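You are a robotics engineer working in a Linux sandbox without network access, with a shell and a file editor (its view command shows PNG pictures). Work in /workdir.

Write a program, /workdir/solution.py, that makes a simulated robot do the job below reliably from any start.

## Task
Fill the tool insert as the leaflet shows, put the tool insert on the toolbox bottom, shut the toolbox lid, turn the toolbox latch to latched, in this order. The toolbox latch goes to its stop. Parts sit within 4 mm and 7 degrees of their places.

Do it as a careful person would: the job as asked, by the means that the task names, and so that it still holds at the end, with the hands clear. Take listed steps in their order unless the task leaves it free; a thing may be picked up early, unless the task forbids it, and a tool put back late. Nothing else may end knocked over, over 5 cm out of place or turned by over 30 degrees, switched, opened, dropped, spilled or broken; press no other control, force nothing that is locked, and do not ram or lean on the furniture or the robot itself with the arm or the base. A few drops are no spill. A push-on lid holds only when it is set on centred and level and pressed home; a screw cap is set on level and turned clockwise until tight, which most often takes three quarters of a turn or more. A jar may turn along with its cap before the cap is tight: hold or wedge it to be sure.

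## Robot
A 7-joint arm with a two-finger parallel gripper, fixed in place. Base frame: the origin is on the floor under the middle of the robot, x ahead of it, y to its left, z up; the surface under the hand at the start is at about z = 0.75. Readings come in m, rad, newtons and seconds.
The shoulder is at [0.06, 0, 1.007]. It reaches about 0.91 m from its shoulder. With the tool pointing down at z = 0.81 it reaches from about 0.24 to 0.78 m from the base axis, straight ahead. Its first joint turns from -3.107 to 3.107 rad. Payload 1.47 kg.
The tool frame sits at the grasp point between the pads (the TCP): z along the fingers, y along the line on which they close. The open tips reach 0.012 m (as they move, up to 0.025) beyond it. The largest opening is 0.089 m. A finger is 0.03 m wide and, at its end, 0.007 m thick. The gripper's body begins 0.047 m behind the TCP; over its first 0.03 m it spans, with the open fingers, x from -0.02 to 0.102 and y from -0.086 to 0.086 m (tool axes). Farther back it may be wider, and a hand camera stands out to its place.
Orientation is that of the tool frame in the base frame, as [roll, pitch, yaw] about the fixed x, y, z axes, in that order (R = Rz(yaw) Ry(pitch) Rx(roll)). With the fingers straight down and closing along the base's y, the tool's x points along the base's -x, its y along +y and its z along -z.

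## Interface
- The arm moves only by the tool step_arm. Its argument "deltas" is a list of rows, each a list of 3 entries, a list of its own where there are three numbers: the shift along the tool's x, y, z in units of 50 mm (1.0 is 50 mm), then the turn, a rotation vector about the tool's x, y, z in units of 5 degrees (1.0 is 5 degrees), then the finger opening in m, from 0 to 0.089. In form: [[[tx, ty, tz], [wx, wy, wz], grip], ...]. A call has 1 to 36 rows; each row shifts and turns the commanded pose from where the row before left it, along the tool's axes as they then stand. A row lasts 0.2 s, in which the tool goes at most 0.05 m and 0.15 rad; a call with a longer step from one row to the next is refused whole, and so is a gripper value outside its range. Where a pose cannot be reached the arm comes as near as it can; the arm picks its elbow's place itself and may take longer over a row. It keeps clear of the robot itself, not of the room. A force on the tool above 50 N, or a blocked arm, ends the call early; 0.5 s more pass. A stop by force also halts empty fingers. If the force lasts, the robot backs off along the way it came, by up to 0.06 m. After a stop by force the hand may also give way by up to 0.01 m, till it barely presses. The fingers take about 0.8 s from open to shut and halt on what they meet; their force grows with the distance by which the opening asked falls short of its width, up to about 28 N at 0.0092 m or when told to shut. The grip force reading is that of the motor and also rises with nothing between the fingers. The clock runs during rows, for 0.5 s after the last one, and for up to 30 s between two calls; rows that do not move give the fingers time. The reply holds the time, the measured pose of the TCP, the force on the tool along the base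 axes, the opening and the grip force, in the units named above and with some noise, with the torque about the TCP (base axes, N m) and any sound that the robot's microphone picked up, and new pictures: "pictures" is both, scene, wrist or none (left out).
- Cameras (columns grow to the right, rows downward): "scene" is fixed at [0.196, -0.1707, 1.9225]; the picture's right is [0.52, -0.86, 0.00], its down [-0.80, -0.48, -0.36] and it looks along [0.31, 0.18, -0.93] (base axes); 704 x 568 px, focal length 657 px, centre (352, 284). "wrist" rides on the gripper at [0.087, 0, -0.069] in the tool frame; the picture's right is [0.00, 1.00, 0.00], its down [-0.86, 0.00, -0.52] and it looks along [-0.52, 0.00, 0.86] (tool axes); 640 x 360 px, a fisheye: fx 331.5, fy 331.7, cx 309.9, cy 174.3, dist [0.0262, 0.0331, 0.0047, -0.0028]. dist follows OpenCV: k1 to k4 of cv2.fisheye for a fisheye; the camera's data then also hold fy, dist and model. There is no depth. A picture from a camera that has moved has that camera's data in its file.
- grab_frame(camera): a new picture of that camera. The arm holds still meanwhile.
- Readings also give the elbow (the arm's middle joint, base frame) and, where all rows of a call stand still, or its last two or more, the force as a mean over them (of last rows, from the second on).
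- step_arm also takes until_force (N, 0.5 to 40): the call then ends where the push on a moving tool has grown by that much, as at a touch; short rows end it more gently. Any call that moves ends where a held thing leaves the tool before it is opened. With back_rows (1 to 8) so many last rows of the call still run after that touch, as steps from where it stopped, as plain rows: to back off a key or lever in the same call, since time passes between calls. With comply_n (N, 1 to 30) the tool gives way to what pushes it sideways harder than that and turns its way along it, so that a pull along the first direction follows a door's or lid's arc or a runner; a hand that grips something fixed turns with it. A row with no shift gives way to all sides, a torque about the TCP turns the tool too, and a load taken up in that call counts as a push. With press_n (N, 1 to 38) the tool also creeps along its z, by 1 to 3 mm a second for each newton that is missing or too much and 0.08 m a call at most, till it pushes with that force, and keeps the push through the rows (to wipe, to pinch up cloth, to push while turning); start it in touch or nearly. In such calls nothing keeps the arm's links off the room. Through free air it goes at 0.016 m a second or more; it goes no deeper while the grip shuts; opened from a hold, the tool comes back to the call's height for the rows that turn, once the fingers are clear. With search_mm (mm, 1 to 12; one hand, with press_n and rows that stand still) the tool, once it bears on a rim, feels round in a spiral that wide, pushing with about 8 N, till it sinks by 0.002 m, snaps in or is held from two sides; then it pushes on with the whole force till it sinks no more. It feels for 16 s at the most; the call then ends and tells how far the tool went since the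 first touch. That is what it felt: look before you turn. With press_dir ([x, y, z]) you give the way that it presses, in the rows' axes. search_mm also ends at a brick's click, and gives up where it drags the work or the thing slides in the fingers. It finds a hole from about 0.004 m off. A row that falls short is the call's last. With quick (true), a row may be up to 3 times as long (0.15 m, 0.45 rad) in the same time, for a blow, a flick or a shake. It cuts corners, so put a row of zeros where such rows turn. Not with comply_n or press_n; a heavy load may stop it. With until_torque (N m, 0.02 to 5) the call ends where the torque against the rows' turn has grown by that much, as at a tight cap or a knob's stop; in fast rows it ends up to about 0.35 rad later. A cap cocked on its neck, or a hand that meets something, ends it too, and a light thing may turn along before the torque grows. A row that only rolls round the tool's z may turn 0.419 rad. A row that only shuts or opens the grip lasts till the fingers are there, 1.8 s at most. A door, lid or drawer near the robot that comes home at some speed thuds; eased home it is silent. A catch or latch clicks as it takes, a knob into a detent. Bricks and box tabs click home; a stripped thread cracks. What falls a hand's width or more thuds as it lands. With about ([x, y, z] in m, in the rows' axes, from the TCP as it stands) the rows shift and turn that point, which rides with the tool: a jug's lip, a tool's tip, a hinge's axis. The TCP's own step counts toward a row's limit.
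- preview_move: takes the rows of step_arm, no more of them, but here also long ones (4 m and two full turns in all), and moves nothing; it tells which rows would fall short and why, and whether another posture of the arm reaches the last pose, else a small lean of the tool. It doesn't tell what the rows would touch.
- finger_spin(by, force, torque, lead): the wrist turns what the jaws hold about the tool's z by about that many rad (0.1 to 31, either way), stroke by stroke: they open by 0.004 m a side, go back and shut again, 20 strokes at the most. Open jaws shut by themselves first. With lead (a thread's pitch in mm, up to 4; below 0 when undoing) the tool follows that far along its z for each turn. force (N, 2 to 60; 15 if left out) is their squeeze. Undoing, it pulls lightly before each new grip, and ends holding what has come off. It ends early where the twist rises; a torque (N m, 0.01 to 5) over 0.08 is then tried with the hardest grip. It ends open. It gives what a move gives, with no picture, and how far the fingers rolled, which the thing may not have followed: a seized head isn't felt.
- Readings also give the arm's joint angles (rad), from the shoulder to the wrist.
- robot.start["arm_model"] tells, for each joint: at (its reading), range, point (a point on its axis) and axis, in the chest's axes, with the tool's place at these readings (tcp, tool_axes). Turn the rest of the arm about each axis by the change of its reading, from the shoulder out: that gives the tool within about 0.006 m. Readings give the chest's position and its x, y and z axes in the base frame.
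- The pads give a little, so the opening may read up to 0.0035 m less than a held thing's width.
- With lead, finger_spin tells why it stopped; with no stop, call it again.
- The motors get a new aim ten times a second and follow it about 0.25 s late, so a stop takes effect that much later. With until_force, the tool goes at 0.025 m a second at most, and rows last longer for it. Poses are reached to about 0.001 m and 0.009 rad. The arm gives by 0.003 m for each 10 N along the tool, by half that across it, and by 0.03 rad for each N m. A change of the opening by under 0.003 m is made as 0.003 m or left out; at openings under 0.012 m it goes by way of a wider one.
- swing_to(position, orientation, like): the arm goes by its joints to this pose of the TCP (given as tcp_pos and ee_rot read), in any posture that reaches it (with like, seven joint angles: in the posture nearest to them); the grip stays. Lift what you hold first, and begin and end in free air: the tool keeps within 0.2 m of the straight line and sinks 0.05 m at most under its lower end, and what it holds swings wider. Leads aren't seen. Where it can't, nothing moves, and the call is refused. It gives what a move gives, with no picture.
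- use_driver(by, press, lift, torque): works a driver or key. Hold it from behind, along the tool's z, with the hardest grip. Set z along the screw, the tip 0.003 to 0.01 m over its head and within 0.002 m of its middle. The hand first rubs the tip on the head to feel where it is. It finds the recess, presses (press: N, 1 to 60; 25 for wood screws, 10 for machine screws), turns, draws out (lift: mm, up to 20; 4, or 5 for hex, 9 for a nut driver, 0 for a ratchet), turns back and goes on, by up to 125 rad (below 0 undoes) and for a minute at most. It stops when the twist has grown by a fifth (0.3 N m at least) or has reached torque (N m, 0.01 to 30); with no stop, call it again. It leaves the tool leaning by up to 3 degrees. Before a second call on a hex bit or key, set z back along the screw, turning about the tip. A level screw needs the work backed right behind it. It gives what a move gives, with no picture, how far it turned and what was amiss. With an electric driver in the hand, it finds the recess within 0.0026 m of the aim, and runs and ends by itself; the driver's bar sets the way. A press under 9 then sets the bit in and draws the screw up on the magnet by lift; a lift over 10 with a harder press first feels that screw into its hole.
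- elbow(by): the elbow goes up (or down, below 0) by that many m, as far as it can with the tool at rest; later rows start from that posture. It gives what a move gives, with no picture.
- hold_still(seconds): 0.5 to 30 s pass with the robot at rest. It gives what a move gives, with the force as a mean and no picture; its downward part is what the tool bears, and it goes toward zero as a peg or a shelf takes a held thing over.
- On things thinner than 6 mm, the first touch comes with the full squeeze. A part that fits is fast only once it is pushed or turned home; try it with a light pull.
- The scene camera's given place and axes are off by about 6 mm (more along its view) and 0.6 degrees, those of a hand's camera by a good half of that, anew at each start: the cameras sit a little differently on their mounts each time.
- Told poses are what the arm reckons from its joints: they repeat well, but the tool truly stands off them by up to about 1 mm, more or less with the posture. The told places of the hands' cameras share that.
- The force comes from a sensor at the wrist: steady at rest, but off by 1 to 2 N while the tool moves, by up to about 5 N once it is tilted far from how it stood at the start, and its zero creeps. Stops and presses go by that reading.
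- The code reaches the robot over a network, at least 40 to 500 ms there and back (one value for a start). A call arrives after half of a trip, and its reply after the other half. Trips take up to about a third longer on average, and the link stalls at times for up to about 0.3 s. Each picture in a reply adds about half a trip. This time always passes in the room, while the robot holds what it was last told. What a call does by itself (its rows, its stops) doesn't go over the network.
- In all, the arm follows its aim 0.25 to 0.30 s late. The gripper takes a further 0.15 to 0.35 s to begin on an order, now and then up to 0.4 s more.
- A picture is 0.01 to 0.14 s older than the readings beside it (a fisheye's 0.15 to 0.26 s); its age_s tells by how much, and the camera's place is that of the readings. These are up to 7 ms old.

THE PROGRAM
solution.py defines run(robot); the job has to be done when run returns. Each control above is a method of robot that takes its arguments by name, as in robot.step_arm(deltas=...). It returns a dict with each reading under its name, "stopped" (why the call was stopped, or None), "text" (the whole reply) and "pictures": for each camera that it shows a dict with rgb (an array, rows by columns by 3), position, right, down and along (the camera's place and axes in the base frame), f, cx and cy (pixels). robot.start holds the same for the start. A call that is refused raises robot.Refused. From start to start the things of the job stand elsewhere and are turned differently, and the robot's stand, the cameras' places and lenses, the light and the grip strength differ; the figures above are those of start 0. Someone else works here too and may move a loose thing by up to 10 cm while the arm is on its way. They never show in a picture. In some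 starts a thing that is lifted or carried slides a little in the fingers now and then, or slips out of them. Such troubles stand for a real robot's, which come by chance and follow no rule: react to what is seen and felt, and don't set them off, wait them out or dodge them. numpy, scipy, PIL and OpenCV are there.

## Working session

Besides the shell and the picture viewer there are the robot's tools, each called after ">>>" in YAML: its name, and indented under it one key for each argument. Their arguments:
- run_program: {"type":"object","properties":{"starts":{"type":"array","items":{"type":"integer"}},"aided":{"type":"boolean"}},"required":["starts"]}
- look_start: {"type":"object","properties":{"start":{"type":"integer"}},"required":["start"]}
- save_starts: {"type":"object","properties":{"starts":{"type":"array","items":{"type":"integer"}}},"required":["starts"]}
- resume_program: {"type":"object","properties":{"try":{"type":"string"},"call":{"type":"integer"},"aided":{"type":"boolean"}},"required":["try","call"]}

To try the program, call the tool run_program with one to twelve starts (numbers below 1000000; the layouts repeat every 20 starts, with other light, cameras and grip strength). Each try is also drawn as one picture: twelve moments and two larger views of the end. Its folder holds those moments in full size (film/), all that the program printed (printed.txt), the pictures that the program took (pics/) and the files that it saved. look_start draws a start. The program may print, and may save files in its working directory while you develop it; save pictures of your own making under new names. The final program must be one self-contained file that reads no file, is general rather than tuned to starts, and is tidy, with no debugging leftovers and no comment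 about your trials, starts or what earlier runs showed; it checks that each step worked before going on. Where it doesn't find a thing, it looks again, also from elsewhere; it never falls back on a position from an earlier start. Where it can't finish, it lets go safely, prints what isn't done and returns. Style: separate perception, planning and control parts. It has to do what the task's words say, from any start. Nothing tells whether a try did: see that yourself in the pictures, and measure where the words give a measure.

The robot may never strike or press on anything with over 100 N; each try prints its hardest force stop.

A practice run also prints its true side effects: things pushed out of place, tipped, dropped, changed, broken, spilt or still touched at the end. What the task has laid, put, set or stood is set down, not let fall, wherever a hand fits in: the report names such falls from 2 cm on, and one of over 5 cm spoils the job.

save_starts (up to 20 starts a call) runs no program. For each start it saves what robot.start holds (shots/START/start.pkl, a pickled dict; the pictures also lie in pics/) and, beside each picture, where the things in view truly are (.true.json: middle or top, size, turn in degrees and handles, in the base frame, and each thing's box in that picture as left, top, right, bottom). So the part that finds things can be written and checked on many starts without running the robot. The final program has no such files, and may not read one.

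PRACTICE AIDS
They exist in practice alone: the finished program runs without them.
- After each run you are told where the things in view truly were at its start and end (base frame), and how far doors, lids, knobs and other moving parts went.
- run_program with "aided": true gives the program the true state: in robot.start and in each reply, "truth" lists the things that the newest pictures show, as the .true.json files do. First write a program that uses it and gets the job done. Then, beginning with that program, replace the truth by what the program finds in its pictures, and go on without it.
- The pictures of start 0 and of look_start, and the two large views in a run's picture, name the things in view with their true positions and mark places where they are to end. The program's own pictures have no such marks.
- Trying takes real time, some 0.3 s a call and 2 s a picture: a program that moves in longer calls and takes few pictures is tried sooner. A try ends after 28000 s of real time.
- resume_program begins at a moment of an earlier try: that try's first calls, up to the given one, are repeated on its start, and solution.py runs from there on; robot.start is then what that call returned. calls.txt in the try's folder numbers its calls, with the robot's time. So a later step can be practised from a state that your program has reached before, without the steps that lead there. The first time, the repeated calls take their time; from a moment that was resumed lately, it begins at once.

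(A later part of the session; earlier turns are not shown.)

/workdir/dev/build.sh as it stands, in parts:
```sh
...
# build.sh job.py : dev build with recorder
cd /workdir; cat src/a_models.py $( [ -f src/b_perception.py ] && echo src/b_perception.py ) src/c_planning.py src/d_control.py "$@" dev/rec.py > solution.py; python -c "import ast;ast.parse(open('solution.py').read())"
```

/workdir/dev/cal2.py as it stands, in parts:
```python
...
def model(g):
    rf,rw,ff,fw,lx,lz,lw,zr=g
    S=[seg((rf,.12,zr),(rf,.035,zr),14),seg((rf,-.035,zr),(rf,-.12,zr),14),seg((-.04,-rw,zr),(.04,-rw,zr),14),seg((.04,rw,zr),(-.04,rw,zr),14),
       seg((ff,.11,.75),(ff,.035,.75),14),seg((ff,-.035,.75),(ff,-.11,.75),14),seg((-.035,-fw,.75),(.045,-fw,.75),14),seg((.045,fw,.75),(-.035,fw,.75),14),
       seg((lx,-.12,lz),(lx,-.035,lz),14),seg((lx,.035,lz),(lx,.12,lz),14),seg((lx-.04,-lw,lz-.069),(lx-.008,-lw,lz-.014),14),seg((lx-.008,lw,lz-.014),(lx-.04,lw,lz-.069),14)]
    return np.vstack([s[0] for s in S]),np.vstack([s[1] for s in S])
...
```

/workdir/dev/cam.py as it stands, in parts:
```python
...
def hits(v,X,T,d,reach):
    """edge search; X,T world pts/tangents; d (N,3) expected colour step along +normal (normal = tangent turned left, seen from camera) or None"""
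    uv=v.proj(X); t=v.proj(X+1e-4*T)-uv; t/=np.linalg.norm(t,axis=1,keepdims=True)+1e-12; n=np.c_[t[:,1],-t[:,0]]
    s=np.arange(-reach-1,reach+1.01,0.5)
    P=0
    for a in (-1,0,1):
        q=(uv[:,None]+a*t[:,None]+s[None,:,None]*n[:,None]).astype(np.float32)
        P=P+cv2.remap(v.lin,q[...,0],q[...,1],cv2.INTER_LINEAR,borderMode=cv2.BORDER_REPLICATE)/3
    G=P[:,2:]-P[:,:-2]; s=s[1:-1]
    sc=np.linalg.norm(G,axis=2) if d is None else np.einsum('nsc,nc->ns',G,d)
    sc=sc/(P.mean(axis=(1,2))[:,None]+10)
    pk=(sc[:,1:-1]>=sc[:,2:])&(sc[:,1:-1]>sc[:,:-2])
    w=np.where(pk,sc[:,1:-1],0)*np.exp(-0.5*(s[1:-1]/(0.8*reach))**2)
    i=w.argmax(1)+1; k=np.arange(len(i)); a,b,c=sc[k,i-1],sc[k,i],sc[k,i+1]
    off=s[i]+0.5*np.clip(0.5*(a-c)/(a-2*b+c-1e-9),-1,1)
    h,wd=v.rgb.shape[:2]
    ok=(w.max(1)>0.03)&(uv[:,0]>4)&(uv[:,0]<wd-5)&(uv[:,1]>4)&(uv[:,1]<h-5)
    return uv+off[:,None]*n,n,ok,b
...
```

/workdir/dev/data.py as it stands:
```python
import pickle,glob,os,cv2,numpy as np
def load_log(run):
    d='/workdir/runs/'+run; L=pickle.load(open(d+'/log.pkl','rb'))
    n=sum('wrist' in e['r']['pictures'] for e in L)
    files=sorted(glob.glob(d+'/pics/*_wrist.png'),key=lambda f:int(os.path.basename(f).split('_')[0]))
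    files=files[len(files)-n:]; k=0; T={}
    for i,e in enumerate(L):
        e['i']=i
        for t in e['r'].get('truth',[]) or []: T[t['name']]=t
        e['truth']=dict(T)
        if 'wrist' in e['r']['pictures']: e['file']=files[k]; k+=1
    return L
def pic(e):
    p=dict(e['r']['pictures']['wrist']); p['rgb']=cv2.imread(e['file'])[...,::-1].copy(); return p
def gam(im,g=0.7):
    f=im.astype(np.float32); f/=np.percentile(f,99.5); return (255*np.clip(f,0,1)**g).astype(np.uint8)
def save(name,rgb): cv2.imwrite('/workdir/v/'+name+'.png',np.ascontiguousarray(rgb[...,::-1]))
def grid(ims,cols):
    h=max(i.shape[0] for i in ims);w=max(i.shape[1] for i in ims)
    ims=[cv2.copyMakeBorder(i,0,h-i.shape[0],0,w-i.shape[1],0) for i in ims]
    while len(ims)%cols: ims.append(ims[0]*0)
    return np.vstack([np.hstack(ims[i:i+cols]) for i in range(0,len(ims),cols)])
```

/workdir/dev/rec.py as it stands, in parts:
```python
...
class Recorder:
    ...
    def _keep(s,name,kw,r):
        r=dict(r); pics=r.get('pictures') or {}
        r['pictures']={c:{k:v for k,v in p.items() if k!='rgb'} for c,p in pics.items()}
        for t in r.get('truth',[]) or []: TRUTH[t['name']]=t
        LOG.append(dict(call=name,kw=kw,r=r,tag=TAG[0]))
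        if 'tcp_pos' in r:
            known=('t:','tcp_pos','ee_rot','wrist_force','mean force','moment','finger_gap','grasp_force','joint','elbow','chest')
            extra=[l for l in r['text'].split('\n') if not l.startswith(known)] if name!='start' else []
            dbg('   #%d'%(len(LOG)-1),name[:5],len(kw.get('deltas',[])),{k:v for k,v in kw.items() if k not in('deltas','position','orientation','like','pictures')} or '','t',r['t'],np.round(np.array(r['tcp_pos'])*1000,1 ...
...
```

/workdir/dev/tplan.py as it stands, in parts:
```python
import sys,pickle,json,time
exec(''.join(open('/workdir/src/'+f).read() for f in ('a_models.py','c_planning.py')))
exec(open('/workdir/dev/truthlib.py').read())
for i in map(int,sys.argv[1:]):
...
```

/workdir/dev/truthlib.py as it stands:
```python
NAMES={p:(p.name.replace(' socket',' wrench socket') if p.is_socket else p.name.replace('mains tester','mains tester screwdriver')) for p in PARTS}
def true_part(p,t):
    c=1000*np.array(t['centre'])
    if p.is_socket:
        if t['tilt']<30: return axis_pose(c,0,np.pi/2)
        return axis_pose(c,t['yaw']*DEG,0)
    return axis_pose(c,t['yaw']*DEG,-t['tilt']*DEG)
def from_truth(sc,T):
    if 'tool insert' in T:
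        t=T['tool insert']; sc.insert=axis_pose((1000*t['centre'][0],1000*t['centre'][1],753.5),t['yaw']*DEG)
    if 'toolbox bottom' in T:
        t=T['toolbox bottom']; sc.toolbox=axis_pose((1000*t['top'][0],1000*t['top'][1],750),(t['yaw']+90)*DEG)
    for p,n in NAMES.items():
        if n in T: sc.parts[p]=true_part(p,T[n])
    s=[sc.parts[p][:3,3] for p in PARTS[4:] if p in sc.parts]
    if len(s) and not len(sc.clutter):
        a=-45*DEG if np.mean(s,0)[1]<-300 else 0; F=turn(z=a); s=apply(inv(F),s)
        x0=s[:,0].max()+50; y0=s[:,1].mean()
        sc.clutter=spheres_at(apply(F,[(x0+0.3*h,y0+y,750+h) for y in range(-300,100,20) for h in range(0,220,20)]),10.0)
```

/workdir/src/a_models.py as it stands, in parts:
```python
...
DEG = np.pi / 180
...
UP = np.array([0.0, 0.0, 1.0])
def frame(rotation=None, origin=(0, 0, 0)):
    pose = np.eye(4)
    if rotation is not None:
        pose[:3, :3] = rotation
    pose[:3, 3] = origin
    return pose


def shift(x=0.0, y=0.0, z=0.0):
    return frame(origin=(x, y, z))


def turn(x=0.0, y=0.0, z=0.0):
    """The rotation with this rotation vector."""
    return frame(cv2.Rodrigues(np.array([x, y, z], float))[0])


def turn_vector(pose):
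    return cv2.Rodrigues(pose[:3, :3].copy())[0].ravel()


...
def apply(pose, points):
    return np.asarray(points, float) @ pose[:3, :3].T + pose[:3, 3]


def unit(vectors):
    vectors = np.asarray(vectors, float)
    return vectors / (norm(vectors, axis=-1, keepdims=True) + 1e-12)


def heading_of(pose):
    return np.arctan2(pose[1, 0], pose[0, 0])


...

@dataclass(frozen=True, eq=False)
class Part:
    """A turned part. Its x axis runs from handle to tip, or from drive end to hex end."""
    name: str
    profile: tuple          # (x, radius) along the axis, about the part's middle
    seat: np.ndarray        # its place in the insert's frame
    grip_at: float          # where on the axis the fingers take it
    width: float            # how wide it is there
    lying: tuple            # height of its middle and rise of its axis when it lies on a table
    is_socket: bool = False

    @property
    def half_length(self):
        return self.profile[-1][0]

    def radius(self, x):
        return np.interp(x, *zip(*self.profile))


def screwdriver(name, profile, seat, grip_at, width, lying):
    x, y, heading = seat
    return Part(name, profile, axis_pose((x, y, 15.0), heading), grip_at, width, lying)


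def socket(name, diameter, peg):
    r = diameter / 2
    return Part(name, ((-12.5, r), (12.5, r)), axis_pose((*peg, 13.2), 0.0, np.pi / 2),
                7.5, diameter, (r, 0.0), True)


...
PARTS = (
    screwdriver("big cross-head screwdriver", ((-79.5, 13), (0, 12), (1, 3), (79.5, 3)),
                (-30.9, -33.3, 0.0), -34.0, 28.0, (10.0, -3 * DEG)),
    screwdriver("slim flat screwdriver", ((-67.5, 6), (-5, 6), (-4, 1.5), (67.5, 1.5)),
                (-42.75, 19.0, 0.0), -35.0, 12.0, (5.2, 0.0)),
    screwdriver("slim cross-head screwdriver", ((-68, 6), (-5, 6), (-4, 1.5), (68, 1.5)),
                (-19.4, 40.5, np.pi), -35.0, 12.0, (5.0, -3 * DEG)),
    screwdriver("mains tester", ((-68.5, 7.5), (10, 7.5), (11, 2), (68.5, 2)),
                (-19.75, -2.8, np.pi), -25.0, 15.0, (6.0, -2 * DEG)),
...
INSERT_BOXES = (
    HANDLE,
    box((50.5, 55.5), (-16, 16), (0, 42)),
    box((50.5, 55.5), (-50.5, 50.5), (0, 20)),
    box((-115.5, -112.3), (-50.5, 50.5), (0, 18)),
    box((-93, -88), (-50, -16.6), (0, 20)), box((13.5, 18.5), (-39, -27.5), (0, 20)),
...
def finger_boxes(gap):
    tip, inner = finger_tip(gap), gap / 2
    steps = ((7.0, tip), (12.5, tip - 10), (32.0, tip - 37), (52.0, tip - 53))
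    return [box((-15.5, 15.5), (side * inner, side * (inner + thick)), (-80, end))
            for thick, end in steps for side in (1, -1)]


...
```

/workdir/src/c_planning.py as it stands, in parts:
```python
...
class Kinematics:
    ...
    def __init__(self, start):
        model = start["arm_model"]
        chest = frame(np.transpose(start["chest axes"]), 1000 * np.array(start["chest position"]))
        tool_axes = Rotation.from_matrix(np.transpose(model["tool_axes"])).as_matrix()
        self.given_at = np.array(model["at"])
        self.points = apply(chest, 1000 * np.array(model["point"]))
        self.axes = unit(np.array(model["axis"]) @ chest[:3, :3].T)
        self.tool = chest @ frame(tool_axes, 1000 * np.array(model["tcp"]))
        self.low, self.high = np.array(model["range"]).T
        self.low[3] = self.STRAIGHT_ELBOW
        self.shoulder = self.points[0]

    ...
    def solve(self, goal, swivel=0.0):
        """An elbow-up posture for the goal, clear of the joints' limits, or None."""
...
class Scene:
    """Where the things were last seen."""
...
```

View /workdir/v/a.png

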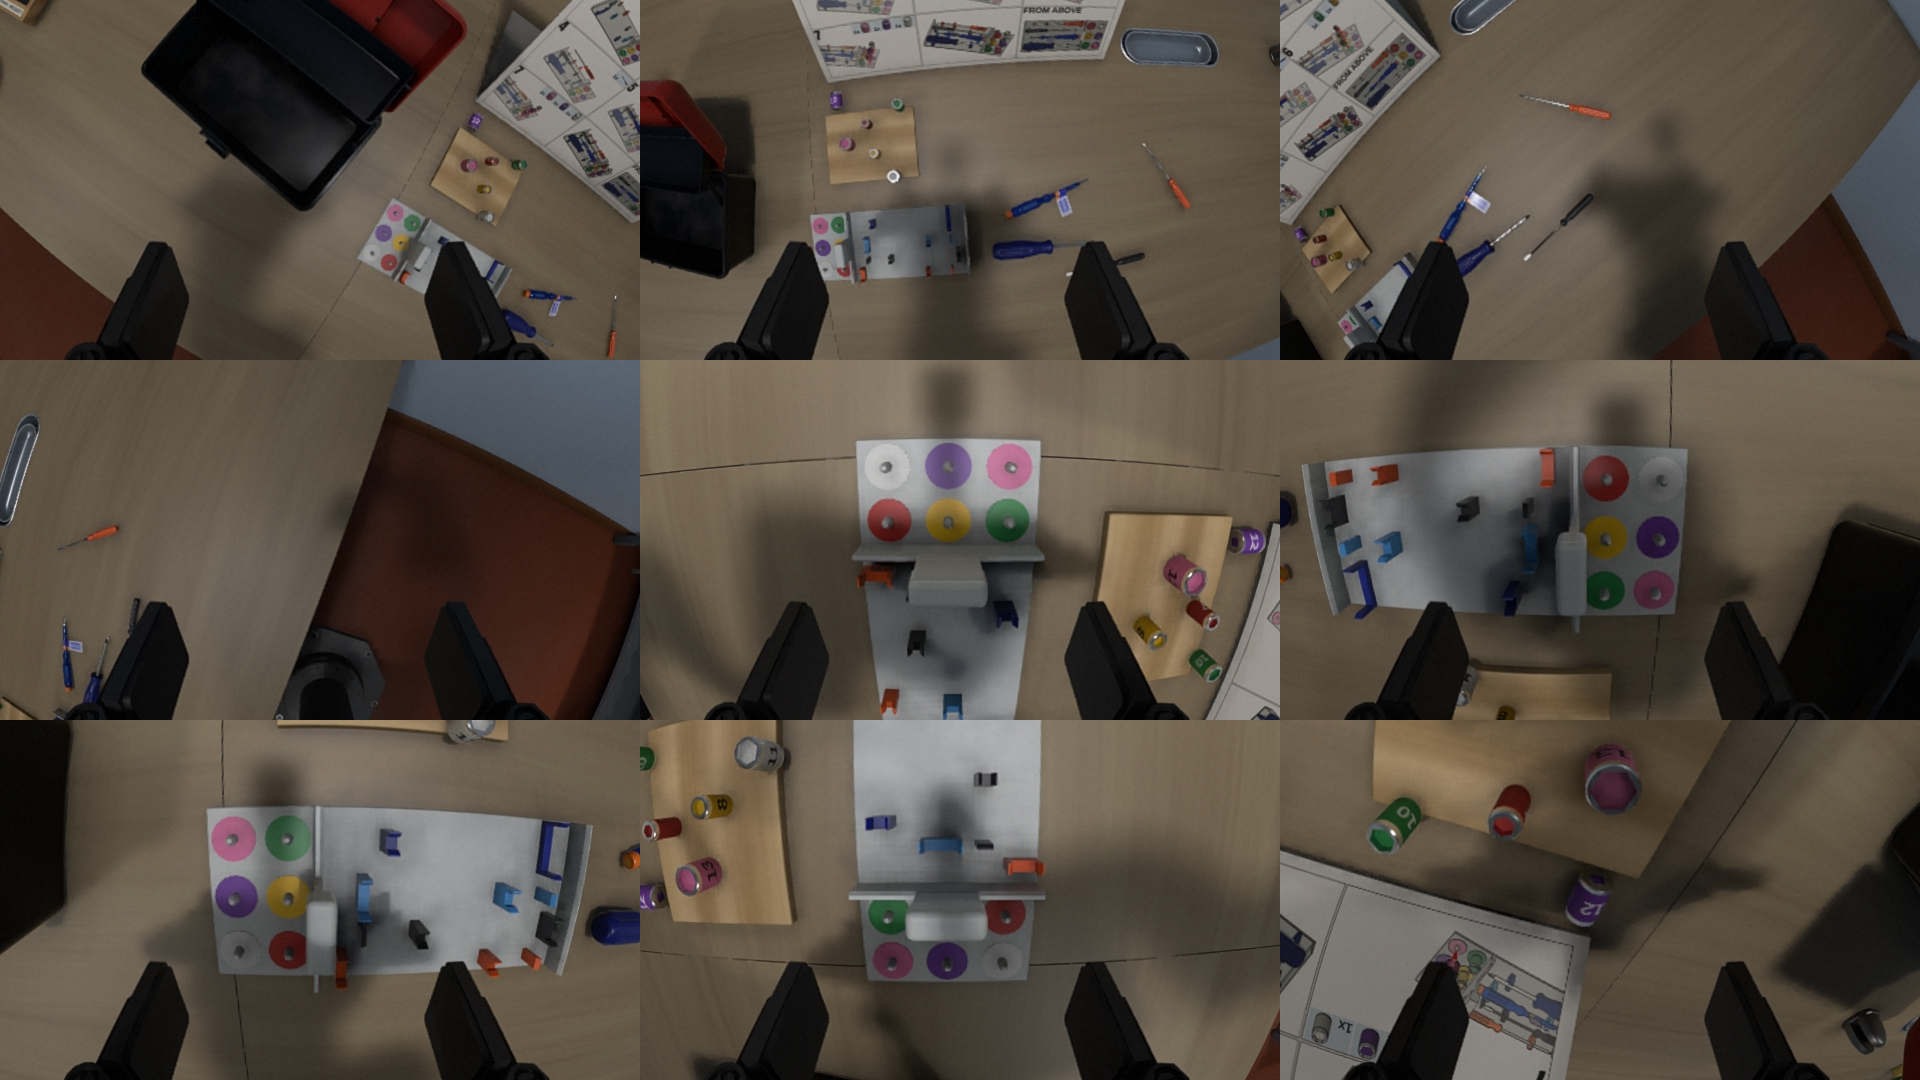

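View /workdir/v/b.png

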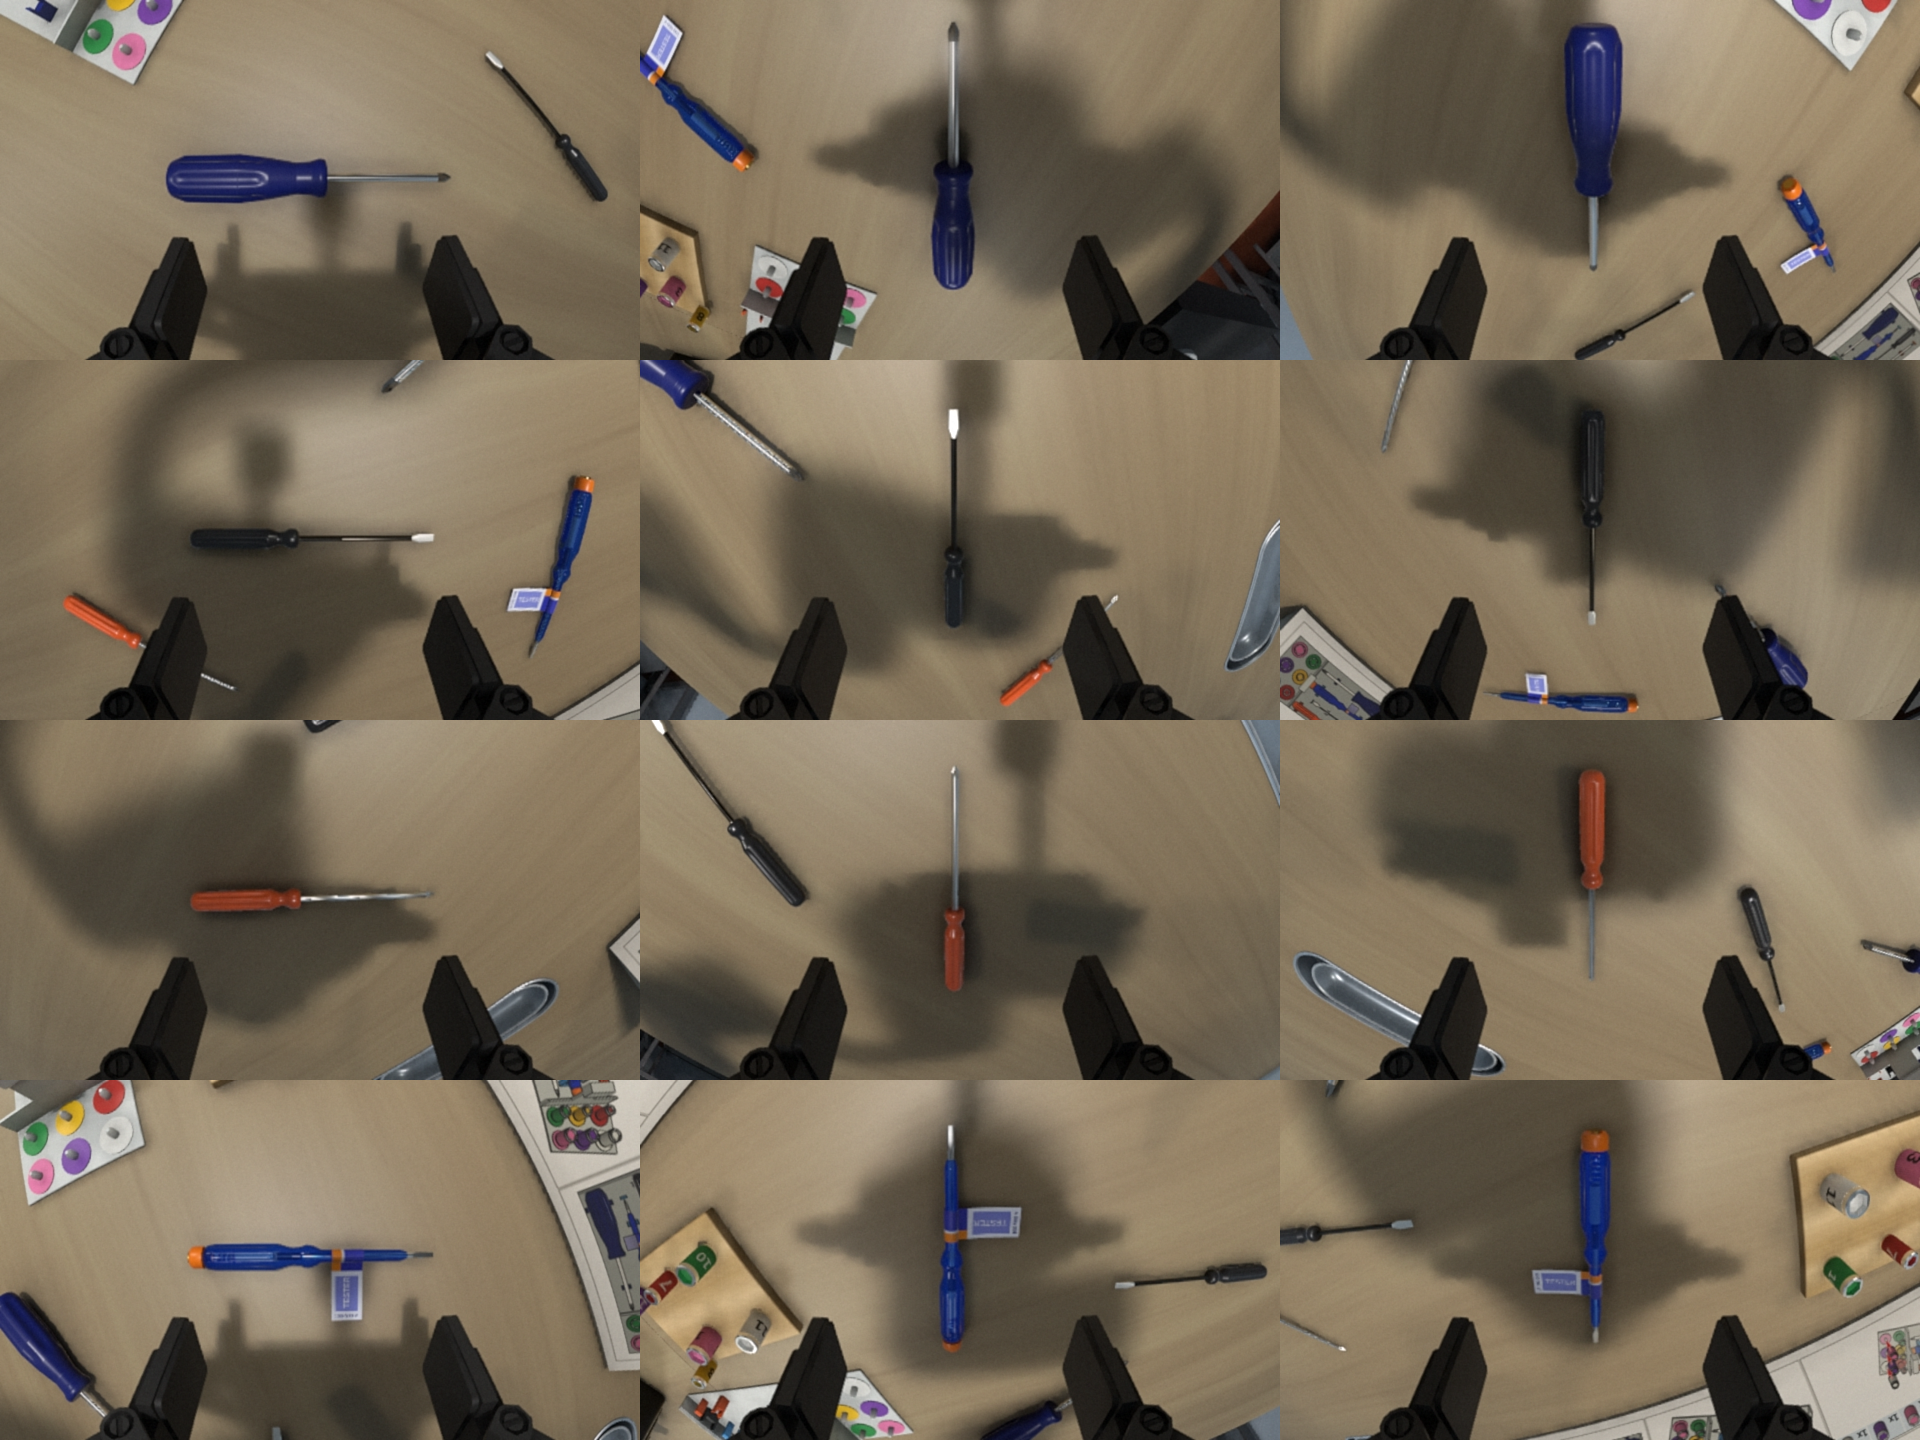

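```bash
cd /workdir/src; cat > b_perception.py <<'EOF'
# ======================================================================================
# Perception: a coarse search by colour, then a fit of the thing's outline to the edges
# ======================================================================================

class Camera:
    """What is learnt about the wrist camera: how it sits on its mount, and its colour cast."""

    def __init__(self):
        self.mount = np.eye(4)
        self.gains = np.ones(3, np.float32)

    def balance(self, pictures):
        """Set the colour gains so that the table, which fills most of the pictures, looks like wood."""
        pixels = np.vstack([p["rgb"][::4, ::4].reshape(-1, 3) for p in pictures]) + 1.0
        pixels = pixels[pixels.sum(axis=1) > np.median(pixels.sum(axis=1)) * 0.8]
        gains = COLOURS["table"] / np.median(pixels / pixels[:, 1:2], axis=0)
        self.gains = (gains / gains[1]).astype(np.float32)


class View:
    """A picture of the wrist camera, with the hand's pose and opening at that time."""

    def __init__(self, picture, camera, hand, gap):
        self.camera, self.hand, self.gap = camera, hand, gap
        axes = Rotation.from_matrix(np.transpose([picture["right"], picture["down"], picture["along"]]))
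        self.told = frame(axes.as_matrix(), 1000 * np.array(picture["position"]))
        self.focal = np.array([picture["f"], picture.get("fy", picture["f"])])
        self.centre = np.array([picture["cx"], picture["cy"]])
        self.distortion = np.r_[1.0, picture["dist"]]
        image = cv2.GaussianBlur(picture["rgb"].astype(np.float32), (0, 0), 0.7) * camera.gains
        self.image = image * float(COLOURS["table"][1] / np.percentile(image[::4, ::4, 1], 65))
        self.size = np.array(image.shape[1::-1])

    @property
    def pose(self):
        return self.told @ self.camera.mount

    @property
    def eye(self):
        return self.pose[:3, 3]

    def project(self, points):
        local = apply(inv(self.pose), points)
        off_axis = norm(local[..., :2], axis=-1, keepdims=True) + 1e-9
        angle = np.arctan2(off_axis, local[..., 2:])
        bent = angle * np.polyval(self.distortion[::-1], np.minimum(angle, 1.3) ** 2)
        return self.centre + self.focal * local[..., :2] * bent / off_axis

    def sample(self, pixels):
        pixels = pixels.astype(np.float32)
        return cv2.remap(self.image, pixels[..., 0], pixels[..., 1], cv2.INTER_LINEAR, borderMode=cv2.BORDER_REPLICATE)

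    def shows(self, points, border=4):
        """Which points lie in the picture and not behind the fingers."""
        pixels = self.project(points)
        inside = ((pixels > border) & (pixels < self.size - 1 - border)).all(axis=-1)
        fingers = [b + np.array([[-1.0, -0.6, 0], [1.0, 0.6, 1.0]]) for b in finger_boxes(self.gap)]
        return inside & ~behind_boxes(points, self.eye, self.hand, fingers)


def behind_boxes(points, eye, pose, boxes):
    """Which points are hidden from the eye by these boxes of a thing."""
    points, eye = apply(inv(pose), points), apply(inv(pose), eye)
    rays = unit(eye - points) + 1e-9
    hidden = np.zeros(points.shape[:-1], bool)
    for low, high in boxes:
        a, b = (low - points) / rays, (high - points) / rays
        hidden |= np.maximum(a, b).min(axis=-1) > np.maximum(np.minimum(a, b).max(axis=-1), 0.8)
    return hidden


def behind_part(points, eye, pose, part, grow=0.6):
    """Which points are hidden from the eye by this part, grown by so much."""
    points, eye = apply(inv(pose), points), apply(inv(pose), eye)
    walk = points[:, None] + unit(eye - points)[:, None] * np.arange(1.0, 90.0, 1.5)[:, None]
    within = np.abs(walk[..., 0]) < part.half_length + grow
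    return (within & (norm(walk[..., 1:], axis=-1) < part.radius(walk[..., 0]) + grow)).any(axis=1)


# An outline is an array of samples; each holds a point, the edge's direction there, a direction
# that leads off the thing, and the colour inside the edge (zero for bare metal).

def edge_samples(points, tangents, outward, colour):
    return np.stack(np.broadcast_arrays(points, tangents, outward, COLOURS[colour]), axis=1).astype(float)


def line_edge(start, end, outward, colour, spacing=4.0):
    way = np.subtract(end, start)
    return edge_samples(np.linspace(start, end, int(norm(way) / spacing) + 2), unit(way), outward, colour)


def moved_outline(pose, outline):
    return np.stack([apply(pose, outline[:, 0]), outline[:, 1] @ pose[:3, :3].T,
                     outline[:, 2] @ pose[:3, :3].T, outline[:, 3]], axis=1)


def facing(outline, normal, eye):
    """Whether a face with this normal through each sample is turned toward the eye."""
    return np.sum((eye - outline[:, 0]) * normal, axis=1) > 0


def find_edges(view, outline, reach):
    """Search across each sample for the step from its colour to the background.

    Returns the normals in the picture, the distances to the steps in pixels, and which were found.
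    """
    points, tangents, outward, colours = outline.transpose(1, 0, 2)
    pixels = view.project(points)
    along = unit(view.project(points + 0.1 * tangents) - pixels)
    normals = along[:, ::-1] * (1, -1)
    normals *= np.sign(np.sum(normals * (view.project(points + 0.1 * outward) - pixels), axis=1))[:, None]
    steps = np.arange(-reach - 1, reach + 1.01, 0.5)
    lines = pixels[:, None] + steps[:, None] * normals[:, None]
    profiles = np.mean([view.sample(lines + side * along[:, None]) for side in (-1, 0, 1)], axis=0)
    background = view.sample((pixels + (0.5 * reach + 2) * normals)[:, None])[:, 0]
    shade = unit(background)
    hue = colours - shade * np.sum(colours * shade, axis=1, keepdims=True)
    contrast = unit(0.75 * hue + 0.25 * (colours - background))
    drops = profiles[:, :-2] - profiles[:, 2:]
    strength = np.where(colours.any(axis=1)[:, None], np.einsum("nsc,nc->ns", drops, contrast),
                        0.6 * norm(drops, axis=2))
    strength /= profiles.mean(axis=(1, 2))[:, None] + 0.05
    before, here, after = strength[:, :-2], strength[:, 1:-1], strength[:, 2:]
    peaks = np.where((here > before) & (here >= after), here, 0) * np.exp(-(steps[2:-2] / reach) ** 2)
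    best = np.arange(len(peaks)), peaks.argmax(axis=1)
    bend = np.minimum(before[best] - 2 * here[best] + after[best], -1e-9)
    offsets = steps[2:-2][best[1]] + 0.25 * np.clip((before[best] - after[best]) / bend, -2, 2)
    return normals, offsets, peaks[best] > 0.035


@dataclass
class Fit:
    pose: np.ndarray
    support: list           # for each view, the share of the visible outline that lies on edges
    samples: int

    def holds(self, least=0.55):
        return self.samples >= 16 and min(self.support) >= least


def visible_outline(model, pose, view, hidden):
    outline = moved_outline(pose, model.outline(apply(inv(pose), view.eye)))
    seen = view.shows(outline[:, 0])
    if hidden is not None and seen.any():
        seen[seen] = ~hidden(outline[seen, 0], view.eye)
    return outline[seen]


def twist_rows(gradients, points, pose):
    """How the distances in the picture change with a small shift and turn of this frame."""
    gradients = gradients @ pose[:3, :3]
    return np.c_[gradients, np.cross(apply(inv(pose), points), gradients)]


def fit_outline(model, guess, views, leeway, reach=8.0, hidden=None, mount_leeway=(0,) * 6):
    """Move the model from its guess until its outline lies on the edges of the views.

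    `leeway` tells how far it may be expected to shift along and turn about its own axes.
    With `mount_leeway`, the camera's mount is corrected along with it.
    """
    camera, pose = views[0].camera, guess
    stiffness = 1 / np.maximum(np.r_[leeway, mount_leeway], 1e-6) ** 2
    moved = np.zeros(12)
    support, count = [0.0], 0
    for reach in np.r_[np.geomspace(reach, 2.0, 6), 2.0, 2.0]:
        rows, misses, support, count = [np.zeros((0, 12))], [np.zeros(0)], [], 0
        for view in views:
            outline = visible_outline(model, pose, view, hidden)
            if len(outline) < 6:
                support.append(0.0)
                continue
            normals, offsets, found = find_edges(view, outline, reach)
            points = outline[found, 0]
            slopes = view.project(points + 0.1 * np.eye(3)[:, None]) - view.project(points)
            gradients = np.einsum("anp,np->na", slopes, normals[found]) / 0.1
            rows.append(np.c_[twist_rows(gradients, points, pose), -twist_rows(gradients, points, view.pose)])
            misses.append(offsets[found])
            support.append(np.mean(found & (np.abs(offsets) < 1.2)))
            count += len(outline)
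        rows, misses = np.vstack(rows), np.concatenate(misses)
        step = np.zeros(12)
        for spread in np.geomspace(reach, max(0.4, reach / 5), 6):
            weights = 0.5 / (1 + ((misses - rows @ step) / spread) ** 2)
            step = np.linalg.solve(rows.T * weights @ rows + np.diag(stiffness),
                                   rows.T @ (weights * misses) - stiffness * moved)
        moved += step
        pose = pose @ shift(*step[:3]) @ turn(*step[3:6])
        camera.mount = camera.mount @ shift(*step[6:9]) @ turn(*step[9:])
    return Fit(pose, support, count)


class InsertModel:
    LEEWAY = (20, 20, 0.3, 0, 0, 0.3)

    def __init__(self):
        angles = np.arange(0, 360, 12) * DEG
        ring = np.c_[np.cos(angles), np.sin(angles), 0 * angles]
        self.discs = np.vstack([edge_samples((*part.seat[:2, 3], 0.7) + 12.5 * ring, np.cross(UP, ring), ring,
                                             part.colour + " disc")
                                for part in PARTS if part.is_socket and part.colour != "white"])
        self.rim = rectangle_edges((-108, 114), (-50.5, 50.5), 0.0, "white", sides="+x-y+y", inset=2)

    def outline(self, eye):
        outline = np.vstack([self.discs, self.rim[~facing(self.rim, self.rim[:, 2], eye)]])
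        return outline[~behind_boxes(outline[:, 0], eye, np.eye(4), INSERT_BOXES)]


def rectangle_edges(x, y, z, colour, sides="-x+x-y+y", inset=0.0, spacing=4.0):
    ends = {"-x": ((x[0], y[0] + inset, z), (x[0], y[1] - inset, z), (-1, 0, 0)),
            "+x": ((x[1], y[0] + inset, z), (x[1], y[1] - inset, z), (1, 0, 0)),
            "-y": ((x[0] + inset, y[0], z), (x[1] - inset, y[0], z), (0, -1, 0)),
            "+y": ((x[0] + inset, y[1], z), (x[1] - inset, y[1], z), (0, 1, 0))}
    return np.vstack([line_edge(*line, colour, spacing) for side, line in ends.items() if side in sides])


EOF
python - <<'EOF'
s=open('/workdir/src/a_models.py').read()
s=s.replace('''    name: str
    profile''','''    name: str
    colour: str
    profile''')
s=s.replace("def screwdriver(name, profile,","def screwdriver(name, colour, profile,").replace("return Part(name, profile,","return Part(name, colour, profile,")
s=s.replace("def socket(name, diameter","def socket(colour, diameter").replace("return Part(name, ((-12.5","return Part(colour + \" socket\", colour, ((-12.5")
for c in 'green yellow red pink purple white'.split(): s=s.replace('socket("%s socket"'%c,'socket("%s"'%c)
s=s.replace('"big cross-head screwdriver", ','"big cross-head screwdriver", "navy", ').replace('"slim flat screwdriver", ','"slim flat screwdriver", "black", ').replace('"slim cross-head screwdriver", ','"slim cross-head screwdriver", "orange", ').replace('"mains tester", ','"mains tester", "blue", ')
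s=s.replace('''@dataclass(frozen=True, eq=False)''','''COLOURS = {name: np.array(rgb) for name, rgb in {
    "metal": (0, 0, 0), "table": (0.58, 0.51, 0.41), "white": (0.8, 0.8, 0.8),
    "red disc": (.7, .15, .15), "yellow disc": (.75, .6, .12), "green disc": (.12, .5, .22),
    "purple disc": (.4, .2, .6), "pink disc": (.78, .4, .58),
}.items()}


@dataclass(frozen=True, eq=False)''')
open('/workdir/src/a_models.py','w').write(s)
EOF
cat > /workdir/dev/env.py <<'EOF'
import sys,time
sys.path.insert(0,'/workdir/dev')
from data import *
exec(''.join(open('/workdir/src/'+f).read() for f in ('a_models.py','b_perception.py','c_planning.py')))
exec(open('/workdir/dev/truthlib.py').read())
np.set_printoptions(precision=2,suppress=True,linewidth=170)
def hand_of(e): return frame(Rotation.from_euler('xyz',e['r']['ee_rot']).as_matrix(),1000*np.array(e['r']['tcp_pos']))
def view(e,cam): 
    v=View(pic(e),cam,hand_of(e),1000*e['r']['finger_gap']); v.e=e; return v
def setup(run,verbose=True):
    L=load_log(run); E=[e for e in L if 'file' in e]; cam=Camera(); cam.balance([pic(e) for e in E if e['tag']=='survey'][:3])
    sc=Scene(); from_truth(sc,[e for e in E if e['tag']=='cal'][0]['truth'])
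    V=[view(e,cam) for e in E if e['tag']=='cal']
    f=fit_outline(InsertModel(),sc.insert,V,(20,20,0.5,0,0,0.3),14,mount_leeway=(4,4,4,.01,.01,.01))
    if verbose: print(run,cam.gains,np.array(f.support),f.samples,(f.pose-sc.insert)[:3,3],round((heading_of(f.pose)-heading_of(sc.insert))/DEG,2),'mount',cam.mount[:3,3],turn_vector(cam.mount)/DEG)
    sc.insert=f.pose
    return E,cam,sc
def show(v,g=0.7): return (255*np.clip(v.image/1.1,0,1)**g).astype(np.uint8)
def ortho(v,F,xr,yr,res):
    xs=np.arange(xr[0],xr[1],res); ys=np.arange(yr[1],yr[0],-res)
    P=apply(F,np.stack(np.broadcast_arrays(xs[None],ys[:,None],0),-1))
    return v.sample(v.project(P))
def to8(im,g=0.7): return (255*np.clip(im/1.1,0,1)**g).astype(np.uint8)
def ruled(im,xr,yr,res,step=10):
    im=im.copy()
    for x in np.arange(np.ceil(xr[0]/step),xr[1]/step):
        u=int(round((x*step-xr[0])/res)); im[::6,min(u,im.shape[1]-1)]=(255,0,0); cv2.putText(im,'%d'%round(x*step),(u+2,12),0,0.4,(0,0,0),3);cv2.putText(im,'%d'%round(x*step),(u+2,12),0,0.4,(255,255,0),1)
    for y in np.arange(np.ceil(yr[0]/step),yr[1]/step):
        u=int(round((yr[1]-y*step)/res)); im[min(u,im.shape[0]-1),::6]=(255,0,0); cv2.putText(im,'%d'%round(y*step),(2,u-2),0,0.4,(0,0,0),3);cv2.putText(im,'%d'%round(y*step),(2,u-2),0,0.4,(255,255,0),1)
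    return im
def overlay(v,model,pose,hidden=None,scale=3,pad=14,reach=2.0,full=False):
    o=visible_outline(model,pose,v,hidden); im=cv2.resize(show(v),None,fx=scale,fy=scale,interpolation=cv2.INTER_CUBIC)
    if len(o)==0: return im[:50,:50]
    n,off,ok=find_edges(v,o,reach); u=v.project(o[:,0])
    for a,f,k in zip(u,off,ok): cv2.circle(im,tuple(int(round(x)) for x in (a+0.5)*scale-0.5),1,(0,255,0) if k and abs(f)<1.2 else (255,0,0),-1)
    if full: return im
    lo=np.maximum(u.min(0)-pad,0).astype(int)*scale; hi=(u.max(0)+pad).astype(int)*scale
    return im[lo[1]:hi[1],lo[0]:hi[0]]
EOF
cd /workdir/dev; cat > t2.py <<'EOF'
from env import *
ims=[]
for run in ('012_start2','012_start17'):
    E,cam,sc=setup(run)
for part in PARTS[:4]:
    v=view([e for e in E if e['tag']==part.name][0],cam)
    xr=(-85,85);yr=(-17,17)
    ims.append(ruled(to8(ortho(v,sc.parts[part],xr,yr,0.1)),xr,yr,0.1,5))
save('a',grid(ims,1))
EOF
python t2.py
```

```text
012_start2 [1.02 1.   0.97] [1.   0.99 1.   0.91] 849 [-0.71  0.45  0.06] -0.25 mount [ 0.96 -1.92  3.95] [0.   0.29 0.07]
012_start17 [1.02 1.   0.99] [0.99 0.97 1.   0.92] 839 [-0.03  1.3  -0.11] 0.2 mount [-2.06 -2.68 -7.97] [-0.23  0.14  0.1 ]
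```

View /workdir/v/a.png

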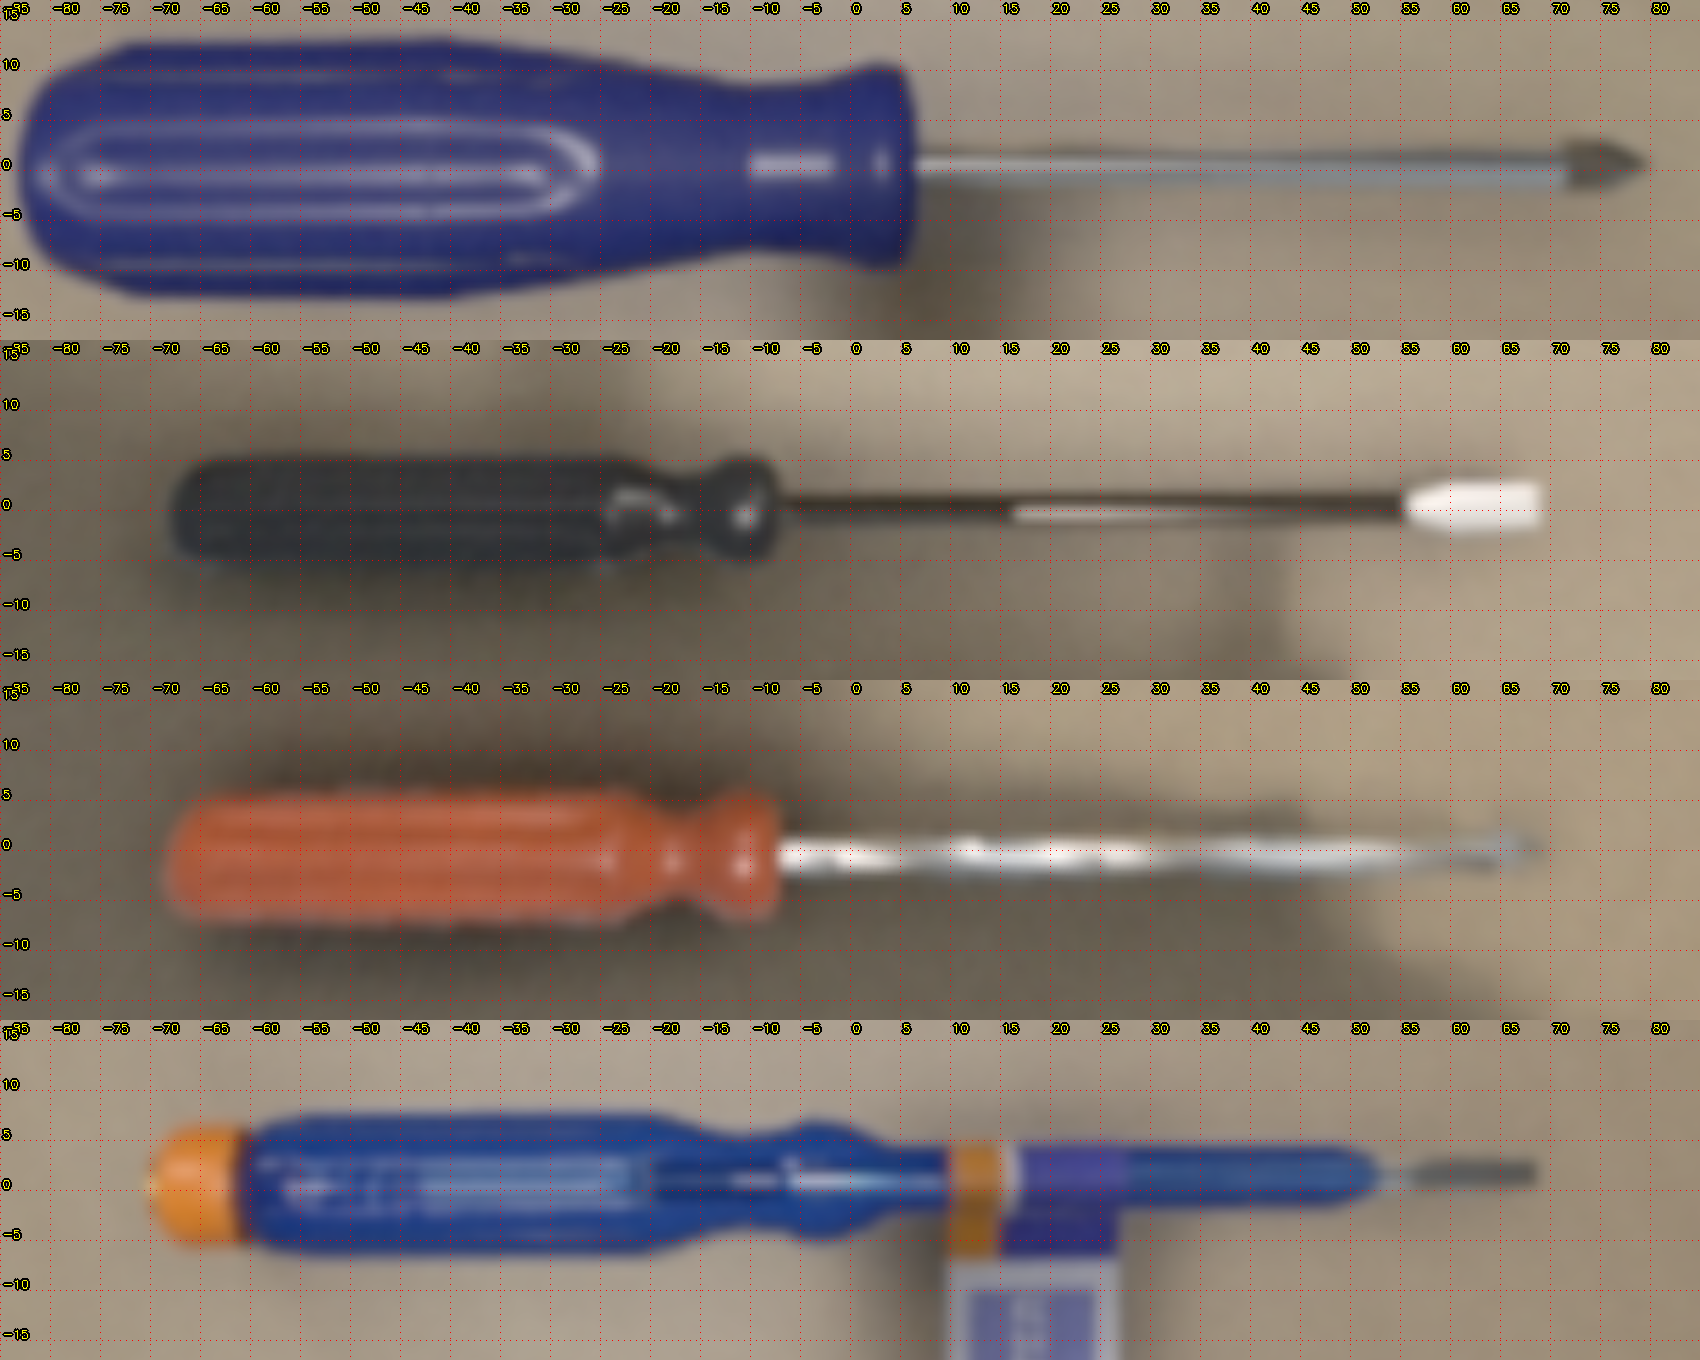

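```bash
cd /workdir/dev; cat > t2.py <<'EOF'
from env import *
ims=[]
E,cam,sc=setup('012_start2')
def crop(v,P,s=7,h=32):
    u=v.project(P).astype(int); im=cv2.copyMakeBorder(show(v),h,h,h,h,0)
    return cv2.resize(im[u[1]:u[1]+2*h,u[0]:u[0]+2*h],(300,300),interpolation=cv2.INTER_CUBIC)
for e in [e for e in E if e['tag'] in('board','lying')][1:]:
    v=view(e,cam)
    for p in PARTS[4:]:
        u=v.project(sc.parts[p][:3,3]); ims.append(crop(v,sc.parts[p][:3,3]) if v.shows(sc.parts[p][None,:3,3])[0] else np.zeros((300,300,3),np.uint8))
save('a',grid(ims,6))
V=[view(e,cam) for e in E if e['tag']=='survey']
xr=(560,960);yr=(-300,160)
ims=[ruled(to8(ortho(V[1],shift(z=759),xr,yr,0.5)),xr,yr,0.5,20)]
xr=(-20,440);yr=(-20,300)
F=shift(768,135,750)@turn(z=-np.pi/2)@turn(x=70*DEG)
ims.append(ruled(to8(ortho(view(E[0],cam),F,xr,yr,0.5)),xr,yr,0.5,20))
save('b',grid(ims,2))
EOF
python t2.py
```

```text
012_start2 [1.02 1.   0.97] [1.   0.99 1.   0.91] 849 [-0.71  0.45  0.06] -0.25 mount [ 0.96 -1.92  3.95] [0.   0.29 0.07]
```

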